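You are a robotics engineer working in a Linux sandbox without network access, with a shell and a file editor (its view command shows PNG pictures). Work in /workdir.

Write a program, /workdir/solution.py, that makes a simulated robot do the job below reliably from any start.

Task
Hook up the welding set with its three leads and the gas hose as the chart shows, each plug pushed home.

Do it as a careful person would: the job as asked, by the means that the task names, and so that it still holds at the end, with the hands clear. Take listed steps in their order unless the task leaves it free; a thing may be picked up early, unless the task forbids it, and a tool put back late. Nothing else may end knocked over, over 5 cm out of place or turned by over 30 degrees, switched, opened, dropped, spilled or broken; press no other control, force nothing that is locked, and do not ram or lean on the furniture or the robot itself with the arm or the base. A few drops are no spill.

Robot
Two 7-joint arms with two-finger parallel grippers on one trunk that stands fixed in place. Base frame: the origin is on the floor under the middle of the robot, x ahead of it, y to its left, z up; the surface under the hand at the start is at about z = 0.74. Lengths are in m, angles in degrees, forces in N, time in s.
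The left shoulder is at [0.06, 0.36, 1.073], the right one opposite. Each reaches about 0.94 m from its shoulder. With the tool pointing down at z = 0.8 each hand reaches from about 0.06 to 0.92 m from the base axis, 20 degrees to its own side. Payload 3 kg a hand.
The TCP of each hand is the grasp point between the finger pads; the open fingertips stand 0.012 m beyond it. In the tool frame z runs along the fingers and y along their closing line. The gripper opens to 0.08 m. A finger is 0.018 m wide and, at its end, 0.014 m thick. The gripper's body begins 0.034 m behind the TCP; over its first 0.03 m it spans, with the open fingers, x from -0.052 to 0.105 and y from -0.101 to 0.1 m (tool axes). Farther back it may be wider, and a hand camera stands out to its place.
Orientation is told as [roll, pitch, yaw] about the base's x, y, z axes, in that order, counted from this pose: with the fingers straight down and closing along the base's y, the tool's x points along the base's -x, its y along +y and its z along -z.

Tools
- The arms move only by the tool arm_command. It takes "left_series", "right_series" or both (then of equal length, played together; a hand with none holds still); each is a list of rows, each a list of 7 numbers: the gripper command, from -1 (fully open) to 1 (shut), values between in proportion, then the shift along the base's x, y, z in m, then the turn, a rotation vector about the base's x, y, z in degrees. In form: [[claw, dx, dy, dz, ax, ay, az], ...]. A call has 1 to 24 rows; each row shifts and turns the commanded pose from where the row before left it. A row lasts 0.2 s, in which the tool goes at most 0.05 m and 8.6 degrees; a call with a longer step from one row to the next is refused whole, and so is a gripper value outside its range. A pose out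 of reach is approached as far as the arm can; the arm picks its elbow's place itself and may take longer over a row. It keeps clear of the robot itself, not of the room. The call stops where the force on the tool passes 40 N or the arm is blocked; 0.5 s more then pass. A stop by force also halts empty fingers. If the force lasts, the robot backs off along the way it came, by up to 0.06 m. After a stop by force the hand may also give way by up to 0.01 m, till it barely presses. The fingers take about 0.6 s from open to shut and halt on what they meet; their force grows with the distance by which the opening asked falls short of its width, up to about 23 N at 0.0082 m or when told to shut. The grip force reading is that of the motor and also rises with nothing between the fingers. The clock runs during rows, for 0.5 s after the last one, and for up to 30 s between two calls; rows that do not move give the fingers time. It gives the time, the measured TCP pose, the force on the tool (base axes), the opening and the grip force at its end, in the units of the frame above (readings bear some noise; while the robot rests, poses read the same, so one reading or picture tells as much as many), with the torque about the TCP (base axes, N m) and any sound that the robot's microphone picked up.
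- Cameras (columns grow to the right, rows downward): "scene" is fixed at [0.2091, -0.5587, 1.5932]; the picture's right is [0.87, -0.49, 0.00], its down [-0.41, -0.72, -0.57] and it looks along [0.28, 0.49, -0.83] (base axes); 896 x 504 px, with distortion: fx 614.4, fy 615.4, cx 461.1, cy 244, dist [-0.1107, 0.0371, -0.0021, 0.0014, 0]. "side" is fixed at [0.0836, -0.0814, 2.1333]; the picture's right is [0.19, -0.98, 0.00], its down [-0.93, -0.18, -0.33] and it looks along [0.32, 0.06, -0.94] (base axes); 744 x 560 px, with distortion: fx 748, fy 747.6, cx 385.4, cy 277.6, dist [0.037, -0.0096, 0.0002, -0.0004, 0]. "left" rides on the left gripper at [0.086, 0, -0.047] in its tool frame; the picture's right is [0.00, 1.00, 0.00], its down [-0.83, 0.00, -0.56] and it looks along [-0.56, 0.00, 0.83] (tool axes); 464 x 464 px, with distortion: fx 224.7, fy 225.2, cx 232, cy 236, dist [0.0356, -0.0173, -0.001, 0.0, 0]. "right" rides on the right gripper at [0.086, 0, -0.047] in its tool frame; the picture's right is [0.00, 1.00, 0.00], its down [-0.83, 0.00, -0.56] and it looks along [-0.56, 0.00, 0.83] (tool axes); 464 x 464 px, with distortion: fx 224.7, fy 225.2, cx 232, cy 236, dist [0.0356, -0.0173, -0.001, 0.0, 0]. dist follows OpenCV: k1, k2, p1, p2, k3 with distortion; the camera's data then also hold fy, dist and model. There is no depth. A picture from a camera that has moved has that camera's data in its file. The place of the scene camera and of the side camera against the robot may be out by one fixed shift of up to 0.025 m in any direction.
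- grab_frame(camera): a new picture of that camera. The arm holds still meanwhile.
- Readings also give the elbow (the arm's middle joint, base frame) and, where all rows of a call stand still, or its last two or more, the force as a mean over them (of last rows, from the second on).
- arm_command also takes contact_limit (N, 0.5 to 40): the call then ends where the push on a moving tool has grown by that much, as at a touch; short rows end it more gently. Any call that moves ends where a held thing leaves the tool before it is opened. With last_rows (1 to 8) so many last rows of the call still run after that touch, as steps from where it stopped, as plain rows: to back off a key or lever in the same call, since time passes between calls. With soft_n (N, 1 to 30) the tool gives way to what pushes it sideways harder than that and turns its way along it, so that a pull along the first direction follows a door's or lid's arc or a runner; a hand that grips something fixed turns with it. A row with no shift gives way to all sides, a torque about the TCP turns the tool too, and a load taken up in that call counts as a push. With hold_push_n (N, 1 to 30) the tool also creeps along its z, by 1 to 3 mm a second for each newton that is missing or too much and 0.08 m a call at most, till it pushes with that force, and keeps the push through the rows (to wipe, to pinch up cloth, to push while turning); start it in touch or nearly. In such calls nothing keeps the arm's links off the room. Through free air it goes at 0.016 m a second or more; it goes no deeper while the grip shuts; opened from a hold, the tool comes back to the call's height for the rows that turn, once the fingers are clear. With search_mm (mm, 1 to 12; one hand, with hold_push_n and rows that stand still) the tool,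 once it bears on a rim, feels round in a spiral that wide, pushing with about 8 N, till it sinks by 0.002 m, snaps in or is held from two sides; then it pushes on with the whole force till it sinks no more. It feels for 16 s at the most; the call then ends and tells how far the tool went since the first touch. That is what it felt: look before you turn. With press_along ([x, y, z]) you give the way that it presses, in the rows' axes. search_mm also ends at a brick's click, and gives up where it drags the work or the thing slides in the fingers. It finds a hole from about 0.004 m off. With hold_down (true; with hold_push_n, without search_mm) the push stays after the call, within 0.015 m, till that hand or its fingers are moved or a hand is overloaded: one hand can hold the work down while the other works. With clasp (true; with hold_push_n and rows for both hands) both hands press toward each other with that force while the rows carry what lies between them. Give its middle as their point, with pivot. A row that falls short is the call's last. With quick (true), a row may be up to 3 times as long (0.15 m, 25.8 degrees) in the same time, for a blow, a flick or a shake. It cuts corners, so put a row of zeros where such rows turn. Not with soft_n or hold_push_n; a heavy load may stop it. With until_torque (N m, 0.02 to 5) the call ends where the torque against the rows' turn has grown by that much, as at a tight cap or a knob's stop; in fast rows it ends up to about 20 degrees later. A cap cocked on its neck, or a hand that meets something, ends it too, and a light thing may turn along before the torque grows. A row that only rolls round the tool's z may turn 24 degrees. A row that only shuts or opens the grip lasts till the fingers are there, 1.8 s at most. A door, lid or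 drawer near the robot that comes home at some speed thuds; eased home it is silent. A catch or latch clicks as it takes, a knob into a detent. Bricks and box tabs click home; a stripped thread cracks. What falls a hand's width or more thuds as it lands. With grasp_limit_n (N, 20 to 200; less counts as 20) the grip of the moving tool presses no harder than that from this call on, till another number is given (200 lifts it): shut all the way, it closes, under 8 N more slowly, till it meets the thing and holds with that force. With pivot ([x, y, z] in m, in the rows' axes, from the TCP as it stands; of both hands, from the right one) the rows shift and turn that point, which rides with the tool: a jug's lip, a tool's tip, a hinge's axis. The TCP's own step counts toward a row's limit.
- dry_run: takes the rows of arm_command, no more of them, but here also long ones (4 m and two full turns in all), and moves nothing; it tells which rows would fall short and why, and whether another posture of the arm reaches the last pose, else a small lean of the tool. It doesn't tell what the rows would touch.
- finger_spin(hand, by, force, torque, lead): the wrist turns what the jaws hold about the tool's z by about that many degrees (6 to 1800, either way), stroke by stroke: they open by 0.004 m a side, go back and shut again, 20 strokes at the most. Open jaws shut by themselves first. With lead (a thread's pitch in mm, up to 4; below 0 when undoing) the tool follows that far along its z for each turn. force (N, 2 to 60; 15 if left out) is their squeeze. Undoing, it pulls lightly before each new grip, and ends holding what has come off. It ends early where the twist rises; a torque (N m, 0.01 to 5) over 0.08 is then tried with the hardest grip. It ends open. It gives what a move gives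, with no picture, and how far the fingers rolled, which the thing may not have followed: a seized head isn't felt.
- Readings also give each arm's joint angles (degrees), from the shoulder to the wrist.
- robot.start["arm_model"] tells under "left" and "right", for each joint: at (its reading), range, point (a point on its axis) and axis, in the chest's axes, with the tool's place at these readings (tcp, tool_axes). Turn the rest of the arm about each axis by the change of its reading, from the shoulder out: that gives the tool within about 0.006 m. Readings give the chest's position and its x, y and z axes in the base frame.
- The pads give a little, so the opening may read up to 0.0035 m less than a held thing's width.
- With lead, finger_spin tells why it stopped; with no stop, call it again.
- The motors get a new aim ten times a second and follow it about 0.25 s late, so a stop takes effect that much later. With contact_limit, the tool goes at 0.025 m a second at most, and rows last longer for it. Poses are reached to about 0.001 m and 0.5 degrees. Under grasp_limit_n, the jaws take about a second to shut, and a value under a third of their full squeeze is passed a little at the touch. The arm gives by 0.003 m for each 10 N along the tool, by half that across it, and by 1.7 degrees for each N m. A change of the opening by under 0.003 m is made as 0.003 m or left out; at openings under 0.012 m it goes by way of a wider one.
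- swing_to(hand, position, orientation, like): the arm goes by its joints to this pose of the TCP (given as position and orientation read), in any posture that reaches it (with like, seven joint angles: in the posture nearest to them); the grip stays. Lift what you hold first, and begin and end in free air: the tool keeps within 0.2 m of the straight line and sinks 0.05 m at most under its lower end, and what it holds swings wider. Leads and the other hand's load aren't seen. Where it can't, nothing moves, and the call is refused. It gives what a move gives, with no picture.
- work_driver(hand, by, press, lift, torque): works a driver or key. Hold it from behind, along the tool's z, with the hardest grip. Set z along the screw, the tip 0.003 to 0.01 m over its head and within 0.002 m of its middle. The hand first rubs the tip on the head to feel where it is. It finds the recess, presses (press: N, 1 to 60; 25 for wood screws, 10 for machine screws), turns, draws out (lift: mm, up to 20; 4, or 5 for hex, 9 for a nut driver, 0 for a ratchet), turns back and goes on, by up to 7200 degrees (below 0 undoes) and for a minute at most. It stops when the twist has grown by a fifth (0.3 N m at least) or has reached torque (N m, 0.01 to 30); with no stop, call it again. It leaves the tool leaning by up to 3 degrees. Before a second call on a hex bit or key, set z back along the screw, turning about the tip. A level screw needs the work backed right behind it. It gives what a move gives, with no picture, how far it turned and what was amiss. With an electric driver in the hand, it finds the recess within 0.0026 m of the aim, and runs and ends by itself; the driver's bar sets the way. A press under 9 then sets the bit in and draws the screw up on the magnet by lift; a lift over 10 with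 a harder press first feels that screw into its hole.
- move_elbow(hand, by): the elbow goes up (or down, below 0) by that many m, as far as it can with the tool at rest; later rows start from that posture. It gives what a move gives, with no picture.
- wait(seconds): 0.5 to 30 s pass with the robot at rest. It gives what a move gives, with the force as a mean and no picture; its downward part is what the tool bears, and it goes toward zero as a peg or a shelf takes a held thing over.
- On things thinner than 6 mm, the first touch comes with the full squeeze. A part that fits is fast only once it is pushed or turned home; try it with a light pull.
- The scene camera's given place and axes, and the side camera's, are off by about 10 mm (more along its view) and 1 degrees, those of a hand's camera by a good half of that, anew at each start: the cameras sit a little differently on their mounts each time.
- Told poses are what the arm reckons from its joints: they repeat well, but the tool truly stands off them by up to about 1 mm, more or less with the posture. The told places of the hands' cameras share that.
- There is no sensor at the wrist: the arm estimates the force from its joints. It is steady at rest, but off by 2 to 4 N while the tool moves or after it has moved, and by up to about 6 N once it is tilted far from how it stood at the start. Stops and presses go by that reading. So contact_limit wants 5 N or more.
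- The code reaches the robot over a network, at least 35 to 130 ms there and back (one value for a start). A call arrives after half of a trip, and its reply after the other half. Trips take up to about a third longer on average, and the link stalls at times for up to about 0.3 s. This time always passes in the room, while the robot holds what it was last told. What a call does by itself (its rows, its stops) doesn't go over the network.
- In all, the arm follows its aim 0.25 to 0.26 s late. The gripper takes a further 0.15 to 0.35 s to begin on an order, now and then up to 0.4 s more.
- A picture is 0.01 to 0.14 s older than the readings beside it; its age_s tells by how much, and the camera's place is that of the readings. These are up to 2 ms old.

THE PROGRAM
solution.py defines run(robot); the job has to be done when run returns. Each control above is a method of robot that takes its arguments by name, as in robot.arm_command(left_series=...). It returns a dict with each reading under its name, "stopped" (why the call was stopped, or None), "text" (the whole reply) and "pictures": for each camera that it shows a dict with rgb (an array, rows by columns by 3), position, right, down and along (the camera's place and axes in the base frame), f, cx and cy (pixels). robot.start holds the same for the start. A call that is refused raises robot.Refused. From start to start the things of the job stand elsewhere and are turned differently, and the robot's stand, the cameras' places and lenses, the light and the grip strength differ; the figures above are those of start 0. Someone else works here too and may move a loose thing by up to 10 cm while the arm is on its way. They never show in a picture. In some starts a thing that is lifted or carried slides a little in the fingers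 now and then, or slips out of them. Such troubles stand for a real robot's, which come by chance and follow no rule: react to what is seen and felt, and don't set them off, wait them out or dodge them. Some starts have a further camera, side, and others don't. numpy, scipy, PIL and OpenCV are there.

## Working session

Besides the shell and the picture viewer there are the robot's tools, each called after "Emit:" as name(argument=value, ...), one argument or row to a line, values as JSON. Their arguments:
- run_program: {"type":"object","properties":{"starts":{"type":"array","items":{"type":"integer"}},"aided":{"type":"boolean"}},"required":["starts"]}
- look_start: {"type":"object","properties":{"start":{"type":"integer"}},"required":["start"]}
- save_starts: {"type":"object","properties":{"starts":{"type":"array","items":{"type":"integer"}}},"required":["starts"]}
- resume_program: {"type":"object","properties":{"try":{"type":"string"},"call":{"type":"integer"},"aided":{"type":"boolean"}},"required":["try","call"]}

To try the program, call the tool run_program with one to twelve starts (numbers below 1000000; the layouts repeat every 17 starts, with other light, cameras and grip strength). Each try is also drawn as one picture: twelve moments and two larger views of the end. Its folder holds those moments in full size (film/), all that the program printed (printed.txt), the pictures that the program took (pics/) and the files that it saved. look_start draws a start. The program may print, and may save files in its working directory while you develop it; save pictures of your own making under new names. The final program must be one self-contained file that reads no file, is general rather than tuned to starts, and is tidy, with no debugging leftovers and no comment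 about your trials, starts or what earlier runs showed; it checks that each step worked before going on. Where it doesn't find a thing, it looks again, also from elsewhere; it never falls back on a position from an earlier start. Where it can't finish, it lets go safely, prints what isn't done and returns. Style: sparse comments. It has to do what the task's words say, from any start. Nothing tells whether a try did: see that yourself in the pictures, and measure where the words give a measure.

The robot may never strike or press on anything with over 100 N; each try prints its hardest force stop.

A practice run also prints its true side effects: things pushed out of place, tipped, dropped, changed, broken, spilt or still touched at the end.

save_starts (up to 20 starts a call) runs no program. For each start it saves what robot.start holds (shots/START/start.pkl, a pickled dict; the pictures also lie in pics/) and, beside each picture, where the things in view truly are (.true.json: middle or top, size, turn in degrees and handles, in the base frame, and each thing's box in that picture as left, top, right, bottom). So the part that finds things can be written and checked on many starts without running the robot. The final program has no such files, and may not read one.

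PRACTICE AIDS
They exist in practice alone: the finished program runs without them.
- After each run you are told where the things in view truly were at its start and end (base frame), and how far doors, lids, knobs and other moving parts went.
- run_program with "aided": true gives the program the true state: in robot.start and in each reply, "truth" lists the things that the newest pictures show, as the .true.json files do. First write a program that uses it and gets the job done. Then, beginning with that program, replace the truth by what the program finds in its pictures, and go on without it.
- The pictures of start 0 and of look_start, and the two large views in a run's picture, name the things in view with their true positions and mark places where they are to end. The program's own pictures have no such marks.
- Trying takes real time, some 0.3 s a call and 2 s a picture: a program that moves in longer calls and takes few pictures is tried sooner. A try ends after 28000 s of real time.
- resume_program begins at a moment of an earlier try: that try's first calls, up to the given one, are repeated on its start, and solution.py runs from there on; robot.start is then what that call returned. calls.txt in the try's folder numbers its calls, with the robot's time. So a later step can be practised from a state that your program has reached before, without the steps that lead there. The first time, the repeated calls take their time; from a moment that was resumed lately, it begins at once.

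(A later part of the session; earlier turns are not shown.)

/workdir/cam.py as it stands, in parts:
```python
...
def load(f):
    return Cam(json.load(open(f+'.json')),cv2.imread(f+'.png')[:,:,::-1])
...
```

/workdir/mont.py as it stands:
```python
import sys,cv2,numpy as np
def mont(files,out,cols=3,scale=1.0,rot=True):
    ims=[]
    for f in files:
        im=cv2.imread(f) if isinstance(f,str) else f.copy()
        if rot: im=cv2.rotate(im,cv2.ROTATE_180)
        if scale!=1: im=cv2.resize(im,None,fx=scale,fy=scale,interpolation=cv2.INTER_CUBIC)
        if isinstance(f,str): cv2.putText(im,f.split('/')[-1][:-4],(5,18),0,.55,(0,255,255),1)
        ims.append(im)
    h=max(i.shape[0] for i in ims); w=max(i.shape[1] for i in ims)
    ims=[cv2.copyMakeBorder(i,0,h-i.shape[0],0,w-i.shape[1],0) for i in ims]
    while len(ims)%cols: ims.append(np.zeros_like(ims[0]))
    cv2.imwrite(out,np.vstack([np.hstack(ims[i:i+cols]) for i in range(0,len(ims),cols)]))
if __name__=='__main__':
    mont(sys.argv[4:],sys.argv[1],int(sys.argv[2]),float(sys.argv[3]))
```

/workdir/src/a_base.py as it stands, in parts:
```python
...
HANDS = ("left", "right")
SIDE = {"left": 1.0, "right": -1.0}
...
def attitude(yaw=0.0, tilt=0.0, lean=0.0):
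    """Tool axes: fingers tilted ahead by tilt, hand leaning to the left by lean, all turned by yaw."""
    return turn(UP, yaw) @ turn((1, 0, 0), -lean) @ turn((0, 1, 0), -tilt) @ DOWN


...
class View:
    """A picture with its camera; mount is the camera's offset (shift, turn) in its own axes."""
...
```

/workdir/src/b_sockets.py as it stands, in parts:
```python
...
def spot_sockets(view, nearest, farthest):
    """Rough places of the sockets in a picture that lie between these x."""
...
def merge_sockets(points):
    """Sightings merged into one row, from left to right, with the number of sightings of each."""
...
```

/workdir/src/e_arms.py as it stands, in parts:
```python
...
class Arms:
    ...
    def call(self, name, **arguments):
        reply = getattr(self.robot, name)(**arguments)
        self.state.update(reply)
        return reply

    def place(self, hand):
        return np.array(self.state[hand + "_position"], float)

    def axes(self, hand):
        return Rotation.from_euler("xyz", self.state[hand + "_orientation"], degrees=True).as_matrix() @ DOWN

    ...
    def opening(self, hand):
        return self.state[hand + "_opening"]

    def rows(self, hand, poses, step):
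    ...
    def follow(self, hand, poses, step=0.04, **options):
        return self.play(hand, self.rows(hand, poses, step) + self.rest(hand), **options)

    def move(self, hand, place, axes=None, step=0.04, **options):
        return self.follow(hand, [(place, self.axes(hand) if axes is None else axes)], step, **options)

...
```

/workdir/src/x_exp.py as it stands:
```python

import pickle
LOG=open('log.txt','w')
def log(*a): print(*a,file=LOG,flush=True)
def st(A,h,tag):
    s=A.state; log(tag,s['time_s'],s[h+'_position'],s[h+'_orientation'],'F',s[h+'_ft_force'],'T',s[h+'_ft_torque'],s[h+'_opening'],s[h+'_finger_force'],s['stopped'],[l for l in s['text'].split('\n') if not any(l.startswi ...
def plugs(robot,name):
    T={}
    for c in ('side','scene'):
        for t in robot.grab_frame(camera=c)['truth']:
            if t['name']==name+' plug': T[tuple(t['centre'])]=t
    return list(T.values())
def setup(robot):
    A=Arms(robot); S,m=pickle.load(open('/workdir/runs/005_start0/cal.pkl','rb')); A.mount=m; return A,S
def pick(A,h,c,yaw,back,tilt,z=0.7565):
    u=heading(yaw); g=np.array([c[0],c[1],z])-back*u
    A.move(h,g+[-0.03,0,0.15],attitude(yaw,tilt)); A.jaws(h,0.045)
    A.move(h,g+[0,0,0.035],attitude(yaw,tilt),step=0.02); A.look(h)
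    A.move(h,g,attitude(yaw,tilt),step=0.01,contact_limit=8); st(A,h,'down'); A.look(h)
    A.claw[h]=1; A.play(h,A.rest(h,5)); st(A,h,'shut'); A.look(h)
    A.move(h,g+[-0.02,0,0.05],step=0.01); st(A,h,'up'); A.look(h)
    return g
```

View /workdir/v/a.png

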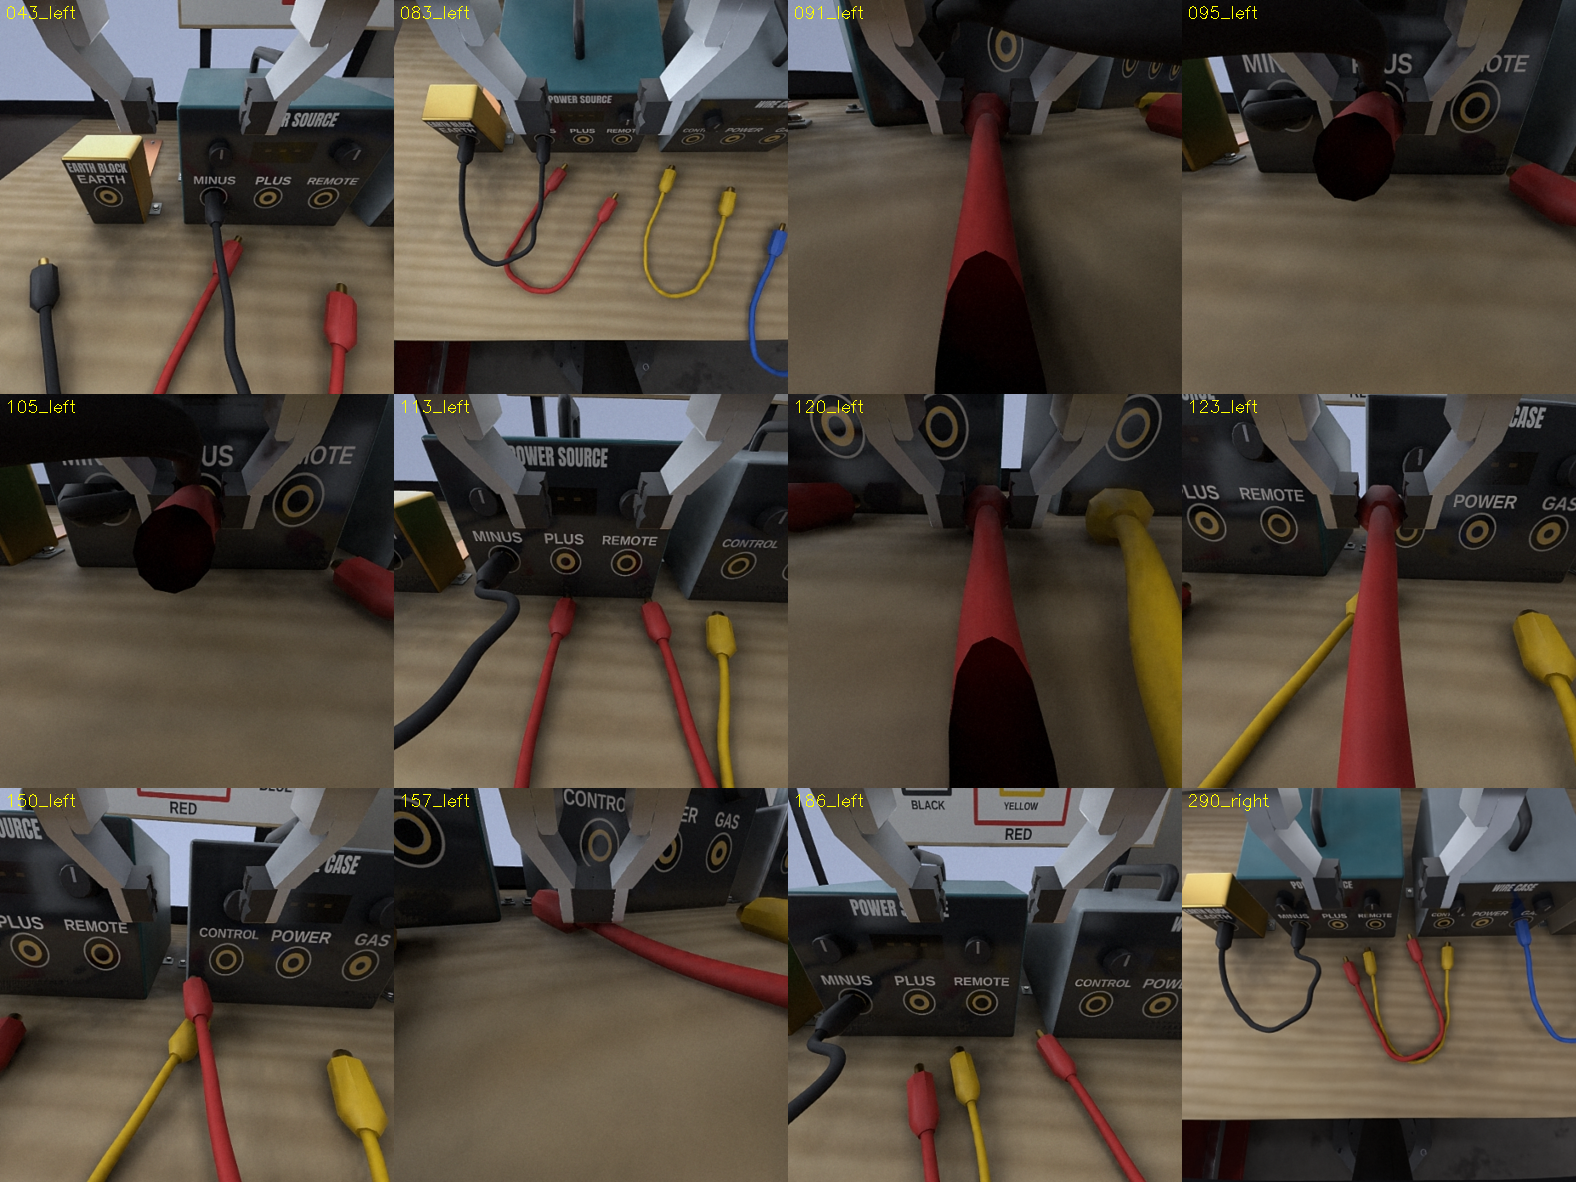

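```bash
cd /workdir
grep -n " 13[4-9]\.\| 140\." runs/009_start0/calls.txt; cat > src/x_1.py <<'EOF'
def run(robot):
    A,S=setup(robot); h='left'; A.claw[h]=1
    def j(tag): log(tag,A.state[h+'_position'],A.state[h+'_orientation'],A.state[h+'_joint angles'],A.state[h+'_elbow'],A.state[h+'_ft_force'],(A.state['stopped'] or '')[:400])
    j('start'); g=A.place(h); s=S[5]; tip=0.049; tilt=27
    poses=[(g+[-0.03,0,0.07],A.axes(h)),(s+[-tip-0.04,0,0.03],attitude(0,tilt)),(s+[-tip-0.02,0,0.007],attitude(0,tilt))]
    r=robot.dry_run(left_series=A.rows(h,poses,0.04)); log(r['text'],list(r))
    A.follow(h,poses,step=0.02); j('carry'); robot.grab_frame(camera='side')
    r=robot.dry_run(left_series=A.rows(h,poses[1:],0.04)); log(r['text'],{k:v for k,v in r.items() if k!='text'})
EOF
cat src/a_base.py src/b_sockets.py src/e_arms.py src/x_exp.py src/x_1.py > solution.py
```

```text
95:95 134.4 s arm_command
96:96 136.5 s arm_command
97:97 136.6 s grab_frame
98:98 138.9 s arm_command
99:99 140.2 s arm_command
100:100 140.3 s grab_frame
```

Emit:
resume_program(
  try="runs/009_start0",
  call=96,
)

```text
start 0: the program ran to its end; ended at 139 s after 4 calls; force stops 2, the hardest at 54 N; side effects: ws red b is still touched; picture: runs/010_start0/film.png
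truly, at the start (base frame, m): black lead middle [0.421, 0.343, 0.746]; black plug middle [0.544, 0.336, 0.75], turned -119.0 degrees; black plug middle [0.494, 0.245, 0.75], turned -119.0 degrees; red lead middle [0.404, 0.129, 0.746]; red plug middle [0.525, 0.116, 0.75], turned -121.0 degrees; red plug middle [0.471, 0.027, 0.75], turned -121.0 degrees; yellow lead middle [0.399, -0.083, 0.745]; yellow plug middle [0.521, -0.078, 0.75], turned -113.0 degrees; yellow plug middle [0.48, -0.173, 0.75], turned -113.0 degrees; blue hose middle [0.296, -0.233, 0.745]; blue plug middle [0.419, -0.244, 0.748], turned -120.0 degrees; blue plug middle [0.367, -0.334, 0.748], turned -120.0 degrees; long rib middle [0.52, -0.524, 0.769], turned 0.0 degrees
truly, at the end (base frame, m): black lead middle [0.464, 0.168, 0.792]; black plug middle [0.561, 0.254, 0.79], turned -88.0 degrees; black plug middle [0.56, 0.134, 0.79], turned -92.0 degrees; red lead middle [0.4, -0.02, 0.772]; red plug middle [0.509, 0.06, 0.751], turned -76.0 degrees; red plug middle [0.506, -0.076, 0.818], turned -90.0 degrees; yellow lead middle [0.399, -0.083, 0.745]; yellow plug middle [0.521, -0.078, 0.75], turned -113.0 degrees; yellow plug middle [0.48, -0.173, 0.75], turned -113.0 degrees; blue hose middle [0.296, -0.233, 0.745]; blue plug middle [0.419, -0.244, 0.748], turned -120.0 degrees; blue plug middle [0.367, -0.334, 0.748], turned -120.0 degrees; long rib middle [0.52, -0.524, 0.769], turned 0.0 degrees; long apron middle [0.52, -0.558, 0.769], turned 0.0 degrees; long rib middle [0.52, -0.592, 0.769], turned 0.0 degrees; long apron middle [0.52, -0.626, 0.769], turned 0.0 degrees
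```

```bash
cd /workdir; cat runs/010*/log.txt | cut -c1-900
```

```text
start [0.5167, -0.0211, 0.757] [-0.2, -26.7, 0.8] [58.2, 52.6, -8.1, 90.9, 142.8, -25.5, -92.9] [0.2281, 0.111, 1.2] [-2.7, 0.5, -1.2] 
left hand would fall short: row 4, 5, 6 (row 4: joint 5, 6 at its end (1 is at the shoulder); short by 0.023 m and 0.0 degrees; another posture of the arm reaches the last pose) ['stopped', 'text', 'left hand would fall short', 'pictures']
carry [0.4855, -0.0764, 0.8245] [-0.9, -27.4, 0.8] [69.1, 49.7, -18.7, 84.9, 163.8, -32.7, -108.2] [0.189, 0.097, 1.2181] [-3.3, 0.1, -1.0] 
left hand would fall short: row 1, 2, 3 (row 1: joint 5, 6 at its end (1 is at the shoulder); short by 0.023 m and 1.0 degrees; another posture of the arm reaches the last pose) {'stopped': None, 'left hand would fall short': 'row 1, 2, 3 (row 1: joint 5, 6 at its end (1 is at the shoulder); short by 0.023 m and 1.0 degrees; another posture of the arm reaches the last pose)', 'pictures': {}}
```

```bash
cd /workdir
cat > src/x_survey.py <<'EOF'

import pickle,time
LOG=open('log.txt','w')
def log(*a): print(*a,file=LOG,flush=True)
def run(robot):
    A=Arms(robot); data=[]
    def shot(h,tag):
        r=robot.grab_frame(camera=h); data.append(dict(hand=h,tag=tag,pic=r['pictures'][h],place=A.place(h),axes=A.axes(h),opening=A.opening(h),truth=r.get('truth')))
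        v=View(r['pictures'][h]); v.hand=h
        log(h,tag,A.place(h),A.state[h+'_joint angles'],A.state[h+'_elbow'],A.state['stopped'])
        return v
    def park(h):
        s=SIDE[h]
        A.move(h,[0.38,0.5*s,1.12],attitude())
        A.call('swing_to',hand=h,position=[0.38,0.5*s,1.12],orientation=[0,0,0],like=[-23*s*s if h=='left' else -23,-35,0,150,0,65,-23])
        log('park',h,A.place(h),A.state[h+'_joint angles'],A.state[h+'_elbow'],A.state['stopped'],A.state['time_s'])
    found=[]
    for h in HANDS: park(h)
    for h in HANDS:
        A.move(h,[0.42,0.17*SIDE[h]+0.0,1.02],attitude(tilt=5))
        found+=spot_sockets(shot(h,'first'),0.45,0.85)
    good,n=merge_sockets(found)
    X=np.median(good[:,0]); lo,hi=good[:,1].min(),good[:,1].max(); log(X,lo,hi,n)
    park('right')
    for h in HANDS:
        s=SIDE[h]; Y=(hi-0.16) if h=='left' else (lo+0.16)
        for dx,dy,z,yaw,tilt,lean in [(-0.15,0.10,0.90,-30,5,0),(-0.14,0.0,0.87,0,22,0),(-0.16,-0.10,0.90,30,5,0),(-0.15,-0.06,0.90,0,10,-30),(-0.15,0.06,0.90,0,10,30),(-0.10,0,0.97,0,-15,0)]:
            A.move(h,[X+dx,Y+s*dy,z],attitude(s*yaw,tilt,s*lean))
            shot(h,'cal')
        for dx,dy in ((0.0,0.18),(-0.12,0.04),(0.0,-0.08)):
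            A.move(h,[X+dx,Y+s*dy,0.97],attitude(0,-22,0)); shot(h,'top')
        if h=='left':
            A.move(h,[X-0.04,(lo+hi)/2,1.08],attitude(0,45,0)); shot(h,'chart')
            A.move(h,[X-0.1,Y,1.08],attitude(0,0,0))
        park(h)
    pickle.dump(data,open('data.pkl','wb'))
EOF
cat src/a_base.py src/b_sockets.py src/e_arms.py src/x_survey.py > solution.py
```

```text
(no output)
```

Emit:
run_program(
  starts=[1],
  aided=true,
)

```text
start 1: the program ran to its end; ended at 65 s after 53 calls; force stops 0; side effects: none; picture: runs/011_start1/film.png
truly, at the start (base frame, m): black lead middle [0.464, 0.271, 0.746]; black plug middle [0.579, 0.313, 0.75], turned -96.0 degrees; black plug middle [0.569, 0.21, 0.75], turned -95.0 degrees; red lead middle [0.517, 0.075, 0.746]; red plug middle [0.634, 0.111, 0.75], turned -98.0 degrees; red plug middle [0.619, 0.008, 0.75], turned -98.0 degrees; yellow lead middle [0.39, 0.011, 0.744]; yellow plug middle [0.496, 0.07, 0.75], turned -86.0 degrees; yellow plug middle [0.503, -0.033, 0.75], turned -86.0 degrees; blue hose middle [0.501, -0.335, 0.745]; blue plug middle [0.584, -0.244, 0.748], turned -67.0 degrees; blue plug middle [0.624, -0.34, 0.748], turned -67.0 degrees
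truly, at the end (base frame, m): black lead middle [0.464, 0.271, 0.746]; black plug middle [0.579, 0.313, 0.75], turned -96.0 degrees; black plug middle [0.569, 0.21, 0.75], turned -95.0 degrees; red lead middle [0.517, 0.075, 0.746]; red plug middle [0.634, 0.111, 0.75], turned -98.0 degrees; red plug middle [0.619, 0.008, 0.75], turned -98.0 degrees; yellow lead middle [0.39, 0.011, 0.744]; yellow plug middle [0.496, 0.07, 0.75], turned -86.0 degrees; yellow plug middle [0.503, -0.033, 0.75], turned -86.0 degrees; blue hose middle [0.501, -0.335, 0.745]; blue plug middle [0.584, -0.244, 0.748], turned -67.0 degrees; blue plug middle [0.624, -0.34, 0.748], turned -67.0 degrees; square tube leg middle [0.445, -0.715, 0.795], turned -90.0 degrees; long apron middle [0.62, -0.508, 0.769], turned 0.0 degrees; long rib middle [0.62, -0.474, 0.769], turned 0.0 degrees; long rib middle [0.62, -0.542, 0.769], turned 0.0 degrees
```

```bash
cd /workdir; cat runs/011*/log.txt | cut -c1-200; python3 -c "
import pickle,glob
from mont import *
d=pickle.load(open(glob.glob('runs/011*/data.pkl')[0],'rb'))
mont([x['pic']['rgb'][:,:,::-1] for x in d if x['tag'] in('top','chart')],'v/a.png',4,0.85)"
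```

```text
park left [0.3801 0.5004 1.12  ] [-23.9, -37.7, 0.2, 146.6, 0.1, 71.2, -23.8] [-0.057, 0.3079, 1.3728] None 3.6
park right [ 0.3802 -0.4994  1.1203] [-23.6, -37.8, 0.0, 146.6, 0.0, 71.3, -23.6] [-0.0582, -0.309, 1.3729] None 7.8
left first [0.4193 0.1698 1.0204] [-6.4, -27.9, 35.2, 151.3, 18.1, 48.8, 14.6] [-0.0219, 0.3031, 1.3842] None
right first [ 0.4195 -0.1703  1.0192] [-6.5, -27.8, 35.4, 151.5, 17.8, 48.5, 15.1] [-0.0219, -0.3029, 1.3838] None
0.6730000000000002 -0.30070000000000574 0.3052999999999886 [1 2 2 2 2 2 2 1]
park right [ 0.3794 -0.4999  1.1196] [-23.6, -37.9, -0.2, 146.8, 0.1, 71.1, -24.0] [-0.0579, -0.3088, 1.373] None 16.8
left cal [0.5229 0.2451 0.8994] [-14.7, 4.0, 28.1, 145.2, -1.6, 26.5, -15.4] [0.161, 0.3459, 1.3828] None
left cal [0.5334 0.1452 0.8698] [17.0, 13.3, 2.1, 140.8, -57.2, 8.8, 74.6] [0.2052, 0.3121, 1.3619] None
left cal [0.5126 0.0455 0.8999] [17.9, 15.1, 17.5, 127.9, -15.0, 36.8, 76.8] [0.203, 0.288, 1.358] None
left cal [0.5228 0.085  0.9002] [22.6, 19.5, 16.9, 120.3, -41.5, 60.4, 63.7] [0.2169, 0.2691, 1.345] None
left cal [0.5228 0.2044 0.9   ] [-23.7, 6.0, 40.6, 144.7, 62.8, 24.0, -38.4] [0.169, 0.3492, 1.3811] None
left cal [0.5727 0.1456 0.9701] [-8.2, 17.8, 31.5, 111.5, -3.6, 67.2, 25.1] [0.2281, 0.3409, 1.3519] None
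left top [0.6727 0.3254 0.9698] [-14.6, 32.5, 22.1, 87.3, -9.3, 84.5, 9.1] [0.2949, 0.3891, 1.2981] None
left top [0.553 0.185 0.97 ] [-11.6, 16.5, 30.9, 112.6, -1.2, 73.9, 20.3] [0.2231, 0.35, 1.3559] None
left top [0.6734 0.0655 0.9703] [5.9, 47.1, 27.7, 65.3, -9.3, 91.0, 30.8] [0.336, 0.293, 1.2349] None
left chart [0.6327 0.0025 1.0801] [17.3, 10.4, 16.8, 114.9, -61.7, 29.3, 81.8] [0.1811, 0.2969, 1.37] None
park left [0.3804 0.5002 1.12  ] [-23.5, -37.8, -0.1, 146.7, -0.2, 71.1, -23.8] [-0.0581, 0.3088, 1.373] None 42.8
right cal [ 0.5232 -0.2408  0.8999] [-4.7, 3.8, 18.7, 144.8, -0.3, 27.0, -15.4] [0.1609, -0.3422, 1.3828] None
right cal [ 0.5329 -0.1405  0.8698] [25.8, 13.4, -5.8, 141.0, -53.0, 7.9, 72.0] [0.2009, -0.301, 1.361] None
right cal [ 0.5131 -0.0412  0.9001] [25.6, 14.9, 10.2, 127.5, -11.9, 36.5, 74.9] [0.1981, -0.2782, 1.3571] None
right cal [ 0.523  -0.0803  0.9007] [32.3, 19.0, 7.2, 120.2, -38.3, 58.9, 61.9] [0.2069, -0.2551, 1.345] None
right cal [ 0.5232 -0.2017  0.8995] [-6.0, 5.3, 23.1, 144.1, 65.0, 25.9, -39.0] [0.168, -0.3391, 1.381] None
right cal [ 0.5732 -0.1403  0.9691] [0.6, 17.1, 22.5, 110.8, -0.8, 67.3, 23.2] [0.226, -0.327, 1.353] None
right top [ 0.6728 -0.3214  0.9704] [-8.0, 31.2, 14.0, 87.6, -5.2, 83.9, 6.9] [0.293, -0.3719, 1.3019] None
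right top [ 0.5526 -0.1806  0.9703] [-1.3, 15.2, 20.2, 112.6, 1.9, 73.8, 18.5] [0.2181, -0.3351, 1.358] None
right top [ 0.6729 -0.0601  0.97  ] [11.3, 45.8, 19.5, 65.0, -3.9, 90.7, 28.2] [0.33, -0.2779, 1.2371] None
park right [ 0.3797 -0.4999  1.1197] [-23.3, -38.0, -0.4, 146.9, -0.1, 71.0, -23.8] [-0.059, -0.3089, 1.373] None 65.3
```

View /workdir/v/a.png

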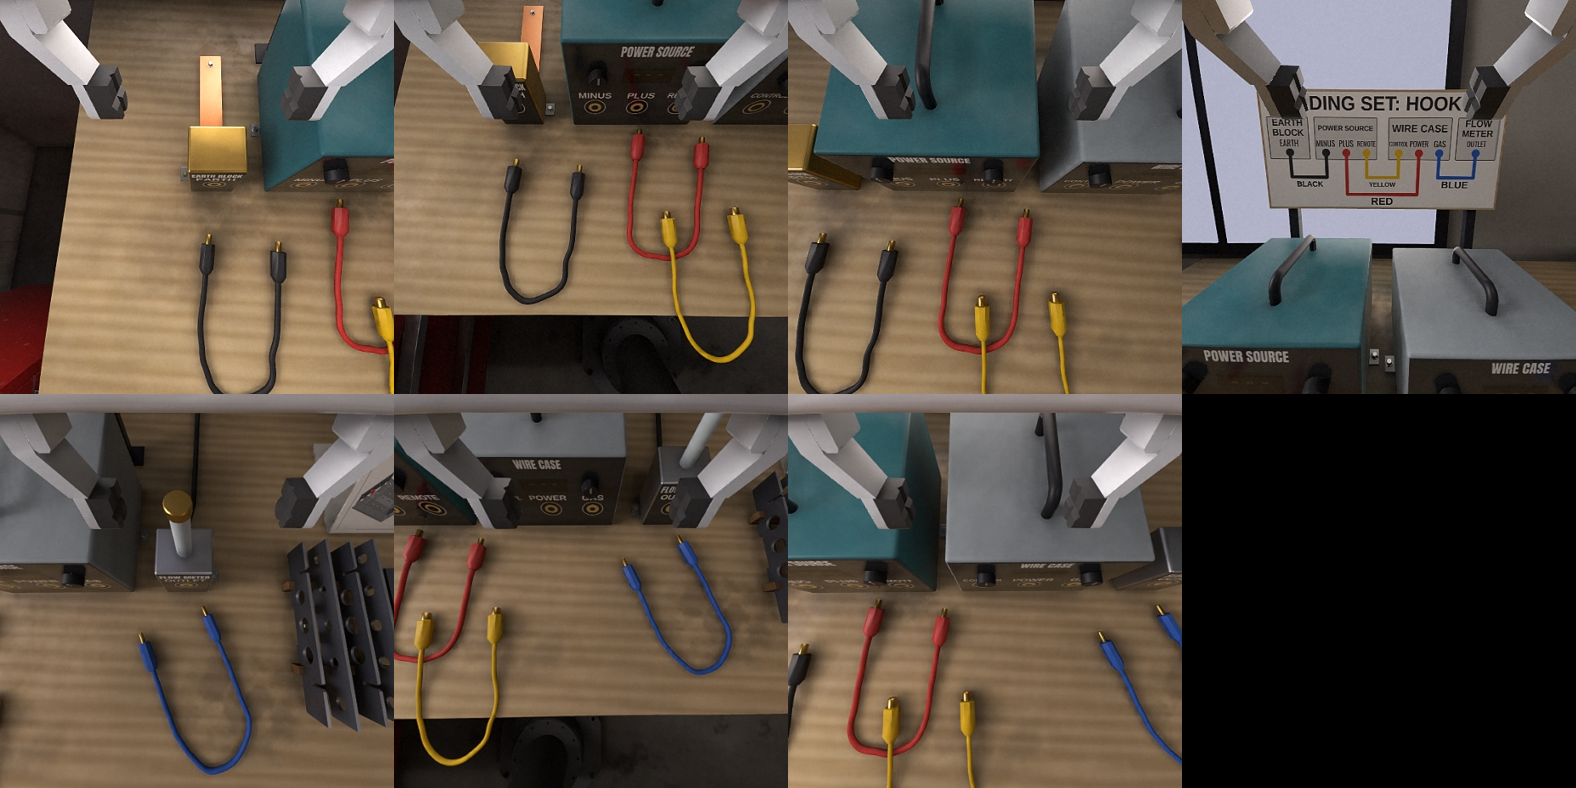

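```bash
cd /workdir && ls -la . src runs && cat src/a_base.py src/e_arms.py
```

```text
.:
total 84
drwxr-xr-x  8 agent agent  4096 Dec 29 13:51 .
drwxr-xr-x 22 root  root   4096 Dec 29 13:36 ..
-rw-r--r--  1 agent agent  1177 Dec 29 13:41 cam.py
-rw-r--r--  1 agent agent 10916 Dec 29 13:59 dev.py
-rw-r--r--  1 agent agent  1132 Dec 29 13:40 lib0.py
-rw-r--r--  1 agent agent   814 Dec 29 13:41 mont.py
drwxr-xr-x  2 agent agent  4096 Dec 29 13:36 pics
drwxr-xr-x 14 agent agent  4096 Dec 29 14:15 runs
drwxr-xr-x 19 agent agent  4096 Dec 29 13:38 shots
-rw-r--r--  1 agent agent 13165 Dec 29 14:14 solution.py
drwxr-xr-x  2 agent agent  4096 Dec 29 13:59 src
drwxr-xr-x  3 agent agent  4096 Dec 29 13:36 start0
-rw-r--r--  1 agent agent   741 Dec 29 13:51 t_ba.py
-rw-r--r--  1 agent agent   185 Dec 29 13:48 util.py
drwxr-xr-x  2 agent agent  4096 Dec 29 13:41 v

runs:
total 56
drwxr-xr-x 14 agent agent 4096 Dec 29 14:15 .
drwxr-xr-x  8 agent agent 4096 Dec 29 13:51 ..
drwxr-xr-x  4 agent agent 4096 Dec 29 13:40 002_start0
drwxr-xr-x  4 agent agent 4096 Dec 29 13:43 003_start0
drwxr-xr-x  4 agent agent 4096 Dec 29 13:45 004_start0
drwxr-xr-x  4 agent agent 4096 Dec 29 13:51 005_start0
drwxr-xr-x  4 agent agent 4096 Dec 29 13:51 005_start14
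drwxr-xr-x  4 agent agent 4096 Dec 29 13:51 005_start2
drwxr-xr-x  4 agent agent 4096 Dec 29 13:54 006_start0
drwxr-xr-x  4 agent agent 4096 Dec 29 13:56 007_start0
drwxr-xr-x  4 agent agent 4096 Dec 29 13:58 008_start0
drwxr-xr-x  4 agent agent 4096 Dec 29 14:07 009_start0
drwxr-xr-x  4 agent agent 4096 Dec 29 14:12 010_start0
drwxr-xr-x  4 agent agent 4096 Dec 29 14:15 011_start1

src:
total 40
drwxr-xr-x 2 agent agent 4096 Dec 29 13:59 .
drwxr-xr-x 8 agent agent 4096 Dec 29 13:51 ..
-rw-r--r-- 1 agent agent 3518 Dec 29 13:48 a_base.py
-rw-r--r-- 1 agent agent 5425 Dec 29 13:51 b_sockets.py
-rw-r--r-- 1 agent agent 1973 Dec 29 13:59 d_kin.py
-rw-r--r-- 1 agent agent 2387 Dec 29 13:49 e_arms.py
-rw-r--r-- 1 agent agent  685 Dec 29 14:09 x_1.py
-rw-r--r-- 1 agent agent 1171 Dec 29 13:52 x_exp.py
-rw-r--r-- 1 agent agent 1835 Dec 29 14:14 x_survey.py
"""Hooks up the welding set: both plugs of each lead go into the sockets that the chart gives them."""
import math

import cv2
import numpy as np
from scipy import ndimage
from scipy.optimize import least_squares
from scipy.spatial.transform import Rotation

HANDS = ("left", "right")
SIDE = {"left": 1.0, "right": -1.0}
OTHER = {"left": "right", "right": "left"}
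DOWN = np.diag([-1.0, 1.0, -1.0])
UP = np.array([0.0, 0.0, 1.0])
TABLE_Z = 0.74
SOCKET_RISE = 0.05


def unit(v):
    return np.asarray(v, float) / np.linalg.norm(v)


def turn(axis, degrees):
    return Rotation.from_rotvec(unit(axis) * degrees, degrees=True).as_matrix()


def attitude(yaw=0.0, tilt=0.0, lean=0.0):
    """Tool axes: fingers tilted ahead by tilt, hand leaning to the left by lean, all turned by yaw."""
    return turn(UP, yaw) @ turn((1, 0, 0), -lean) @ turn((0, 1, 0), -tilt) @ DOWN


def heading(yaw):
    return np.array([math.cos(math.radians(yaw)), math.sin(math.radians(yaw)), 0.0])


def yaw_of(v):
    return math.degrees(math.atan2(v[1], v[0]))


class View:
    """A picture with its camera; mount is the camera's offset (shift, turn) in its own axes."""

    def __init__(self, picture, mount=None):
        self.rgb = np.ascontiguousarray(picture["rgb"])
        self.told_place = np.array(picture["position"], float)
        u, _, vt = np.linalg.svd(np.array([picture["right"], picture["down"], picture["along"]], float).T)
        self.told_axes = u @ vt
        self.focal = np.array([picture["f"], picture.get("fy", picture["f"])], float)
        self.centre = np.array([picture["cx"], picture["cy"]], float)
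        self.dist = np.array(picture.get("dist", np.zeros(5)), float)
        self.remount(np.zeros(6) if mount is None else mount)

    def remount(self, mount):
        self.place = self.told_place + self.told_axes @ mount[:3]
        self.axes = self.told_axes @ Rotation.from_rotvec(mount[3:]).as_matrix()

    def project(self, points):
        q = (np.asarray(points, float) - self.place) @ self.axes
        depth = np.maximum(q[..., 2], 1e-4)
        x, y = np.clip(q[..., 0] / depth, -1.7, 1.7), np.clip(q[..., 1] / depth, -1.7, 1.7)
        k1, k2, p1, p2, k3 = self.dist
        r2 = x * x + y * y
        gain = 1 + r2 * (k1 + r2 * (k2 + r2 * k3))
        gain = np.where(r2 > 2.6, 2.0, gain)
        u = x * gain + 2 * p1 * x * y + p2 * (r2 + 2 * x * x)
        v = y * gain + p1 * (r2 + 2 * y * y) + 2 * p2 * x * y
        return np.stack([u, v], -1) * self.focal + self.centre

    def ray(self, pixels):
        pixels = np.asarray(pixels, float)
        matrix = np.array([[self.focal[0], 0, self.centre[0]], [0, self.focal[1], self.centre[1]], [0, 0, 1]])
        flat = cv2.undistortPoints(pixels.reshape(-1, 1, 2), matrix, self.dist).reshape(-1, 2)
        rays = np.c_[flat, np.ones(len(flat))] @ self.axes.T
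        return (rays / np.linalg.norm(rays, axis=1)[:, None]).reshape(pixels.shape[:-1] + (3,))

    def on_level(self, pixels, z):
        rays = self.ray(pixels)
        return self.place + rays * ((z - self.place[2]) / rays[..., 2])[..., None]

    def shows(self, pixels, margin=0):
        height, width = self.rgb.shape[:2]
        return ((pixels[..., 0] >= margin) & (pixels[..., 0] <= width - 1 - margin)
                & (pixels[..., 1] >= margin) & (pixels[..., 1] <= height - 1 - margin))

    def sample(self, image, points):
        pixels = self.project(points).astype(np.float32)
        return cv2.remap(image, pixels[..., 0], pixels[..., 1], cv2.INTER_LINEAR)


# Arms

class Arms:
    def __init__(self, robot):
        self.robot = robot
        self.state = dict(robot.start)
        self.claw = {hand: -1.0 for hand in HANDS}
        self.mount = {hand: np.zeros(6) for hand in HANDS}

    def call(self, name, **arguments):
        reply = getattr(self.robot, name)(**arguments)
        self.state.update(reply)
        return reply

    def place(self, hand):
        return np.array(self.state[hand + "_position"], float)

    def axes(self, hand):
        return Rotation.from_euler("xyz", self.state[hand + "_orientation"], degrees=True).as_matrix() @ DOWN

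    def force(self, hand):
        return np.array(self.state[hand + "_ft_force"], float)

    def opening(self, hand):
        return self.state[hand + "_opening"]

    def rows(self, hand, poses, step):
        rows, place, axes = [], self.place(hand), self.axes(hand)
        for goal, goal_axes in poses:
            shift = np.asarray(goal, float) - place
            twist = Rotation.from_matrix(goal_axes @ axes.T).as_rotvec(degrees=True)
            count = max(1, math.ceil(np.linalg.norm(shift) / step), math.ceil(np.linalg.norm(twist) / min(8.0, 250 * step)))
            rows += [[self.claw[hand], *(shift / count).tolist(), *(twist / count).tolist()]] * count
            place, axes = np.asarray(goal, float), goal_axes
        return rows

    def rest(self, hand, count=1):
        return [[self.claw[hand]] + [0.0] * 6] * count

    def play(self, hand, rows, **options):
        for first in range(0, len(rows), 24):
            reply = self.call("arm_command", **{hand + "_series": rows[first:first + 24]}, **options)
            if reply["stopped"]:
                return False
        return True

    def follow(self, hand, poses, step=0.04, **options):
        return self.play(hand, self.rows(hand, poses, step) + self.rest(hand), **options)

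    def move(self, hand, place, axes=None, step=0.04, **options):
        return self.follow(hand, [(place, self.axes(hand) if axes is None else axes)], step, **options)

    def jaws(self, hand, width):
        self.claw[hand] = float(np.clip(1 - width / 0.04, -1, 1))
        self.play(hand, self.rest(hand, 2))

    def look(self, hand):
        view = View(self.robot.grab_frame(camera=hand)["pictures"][hand], self.mount[hand])
        view.hand, view.opening = hand, self.opening(hand)
        return view
```

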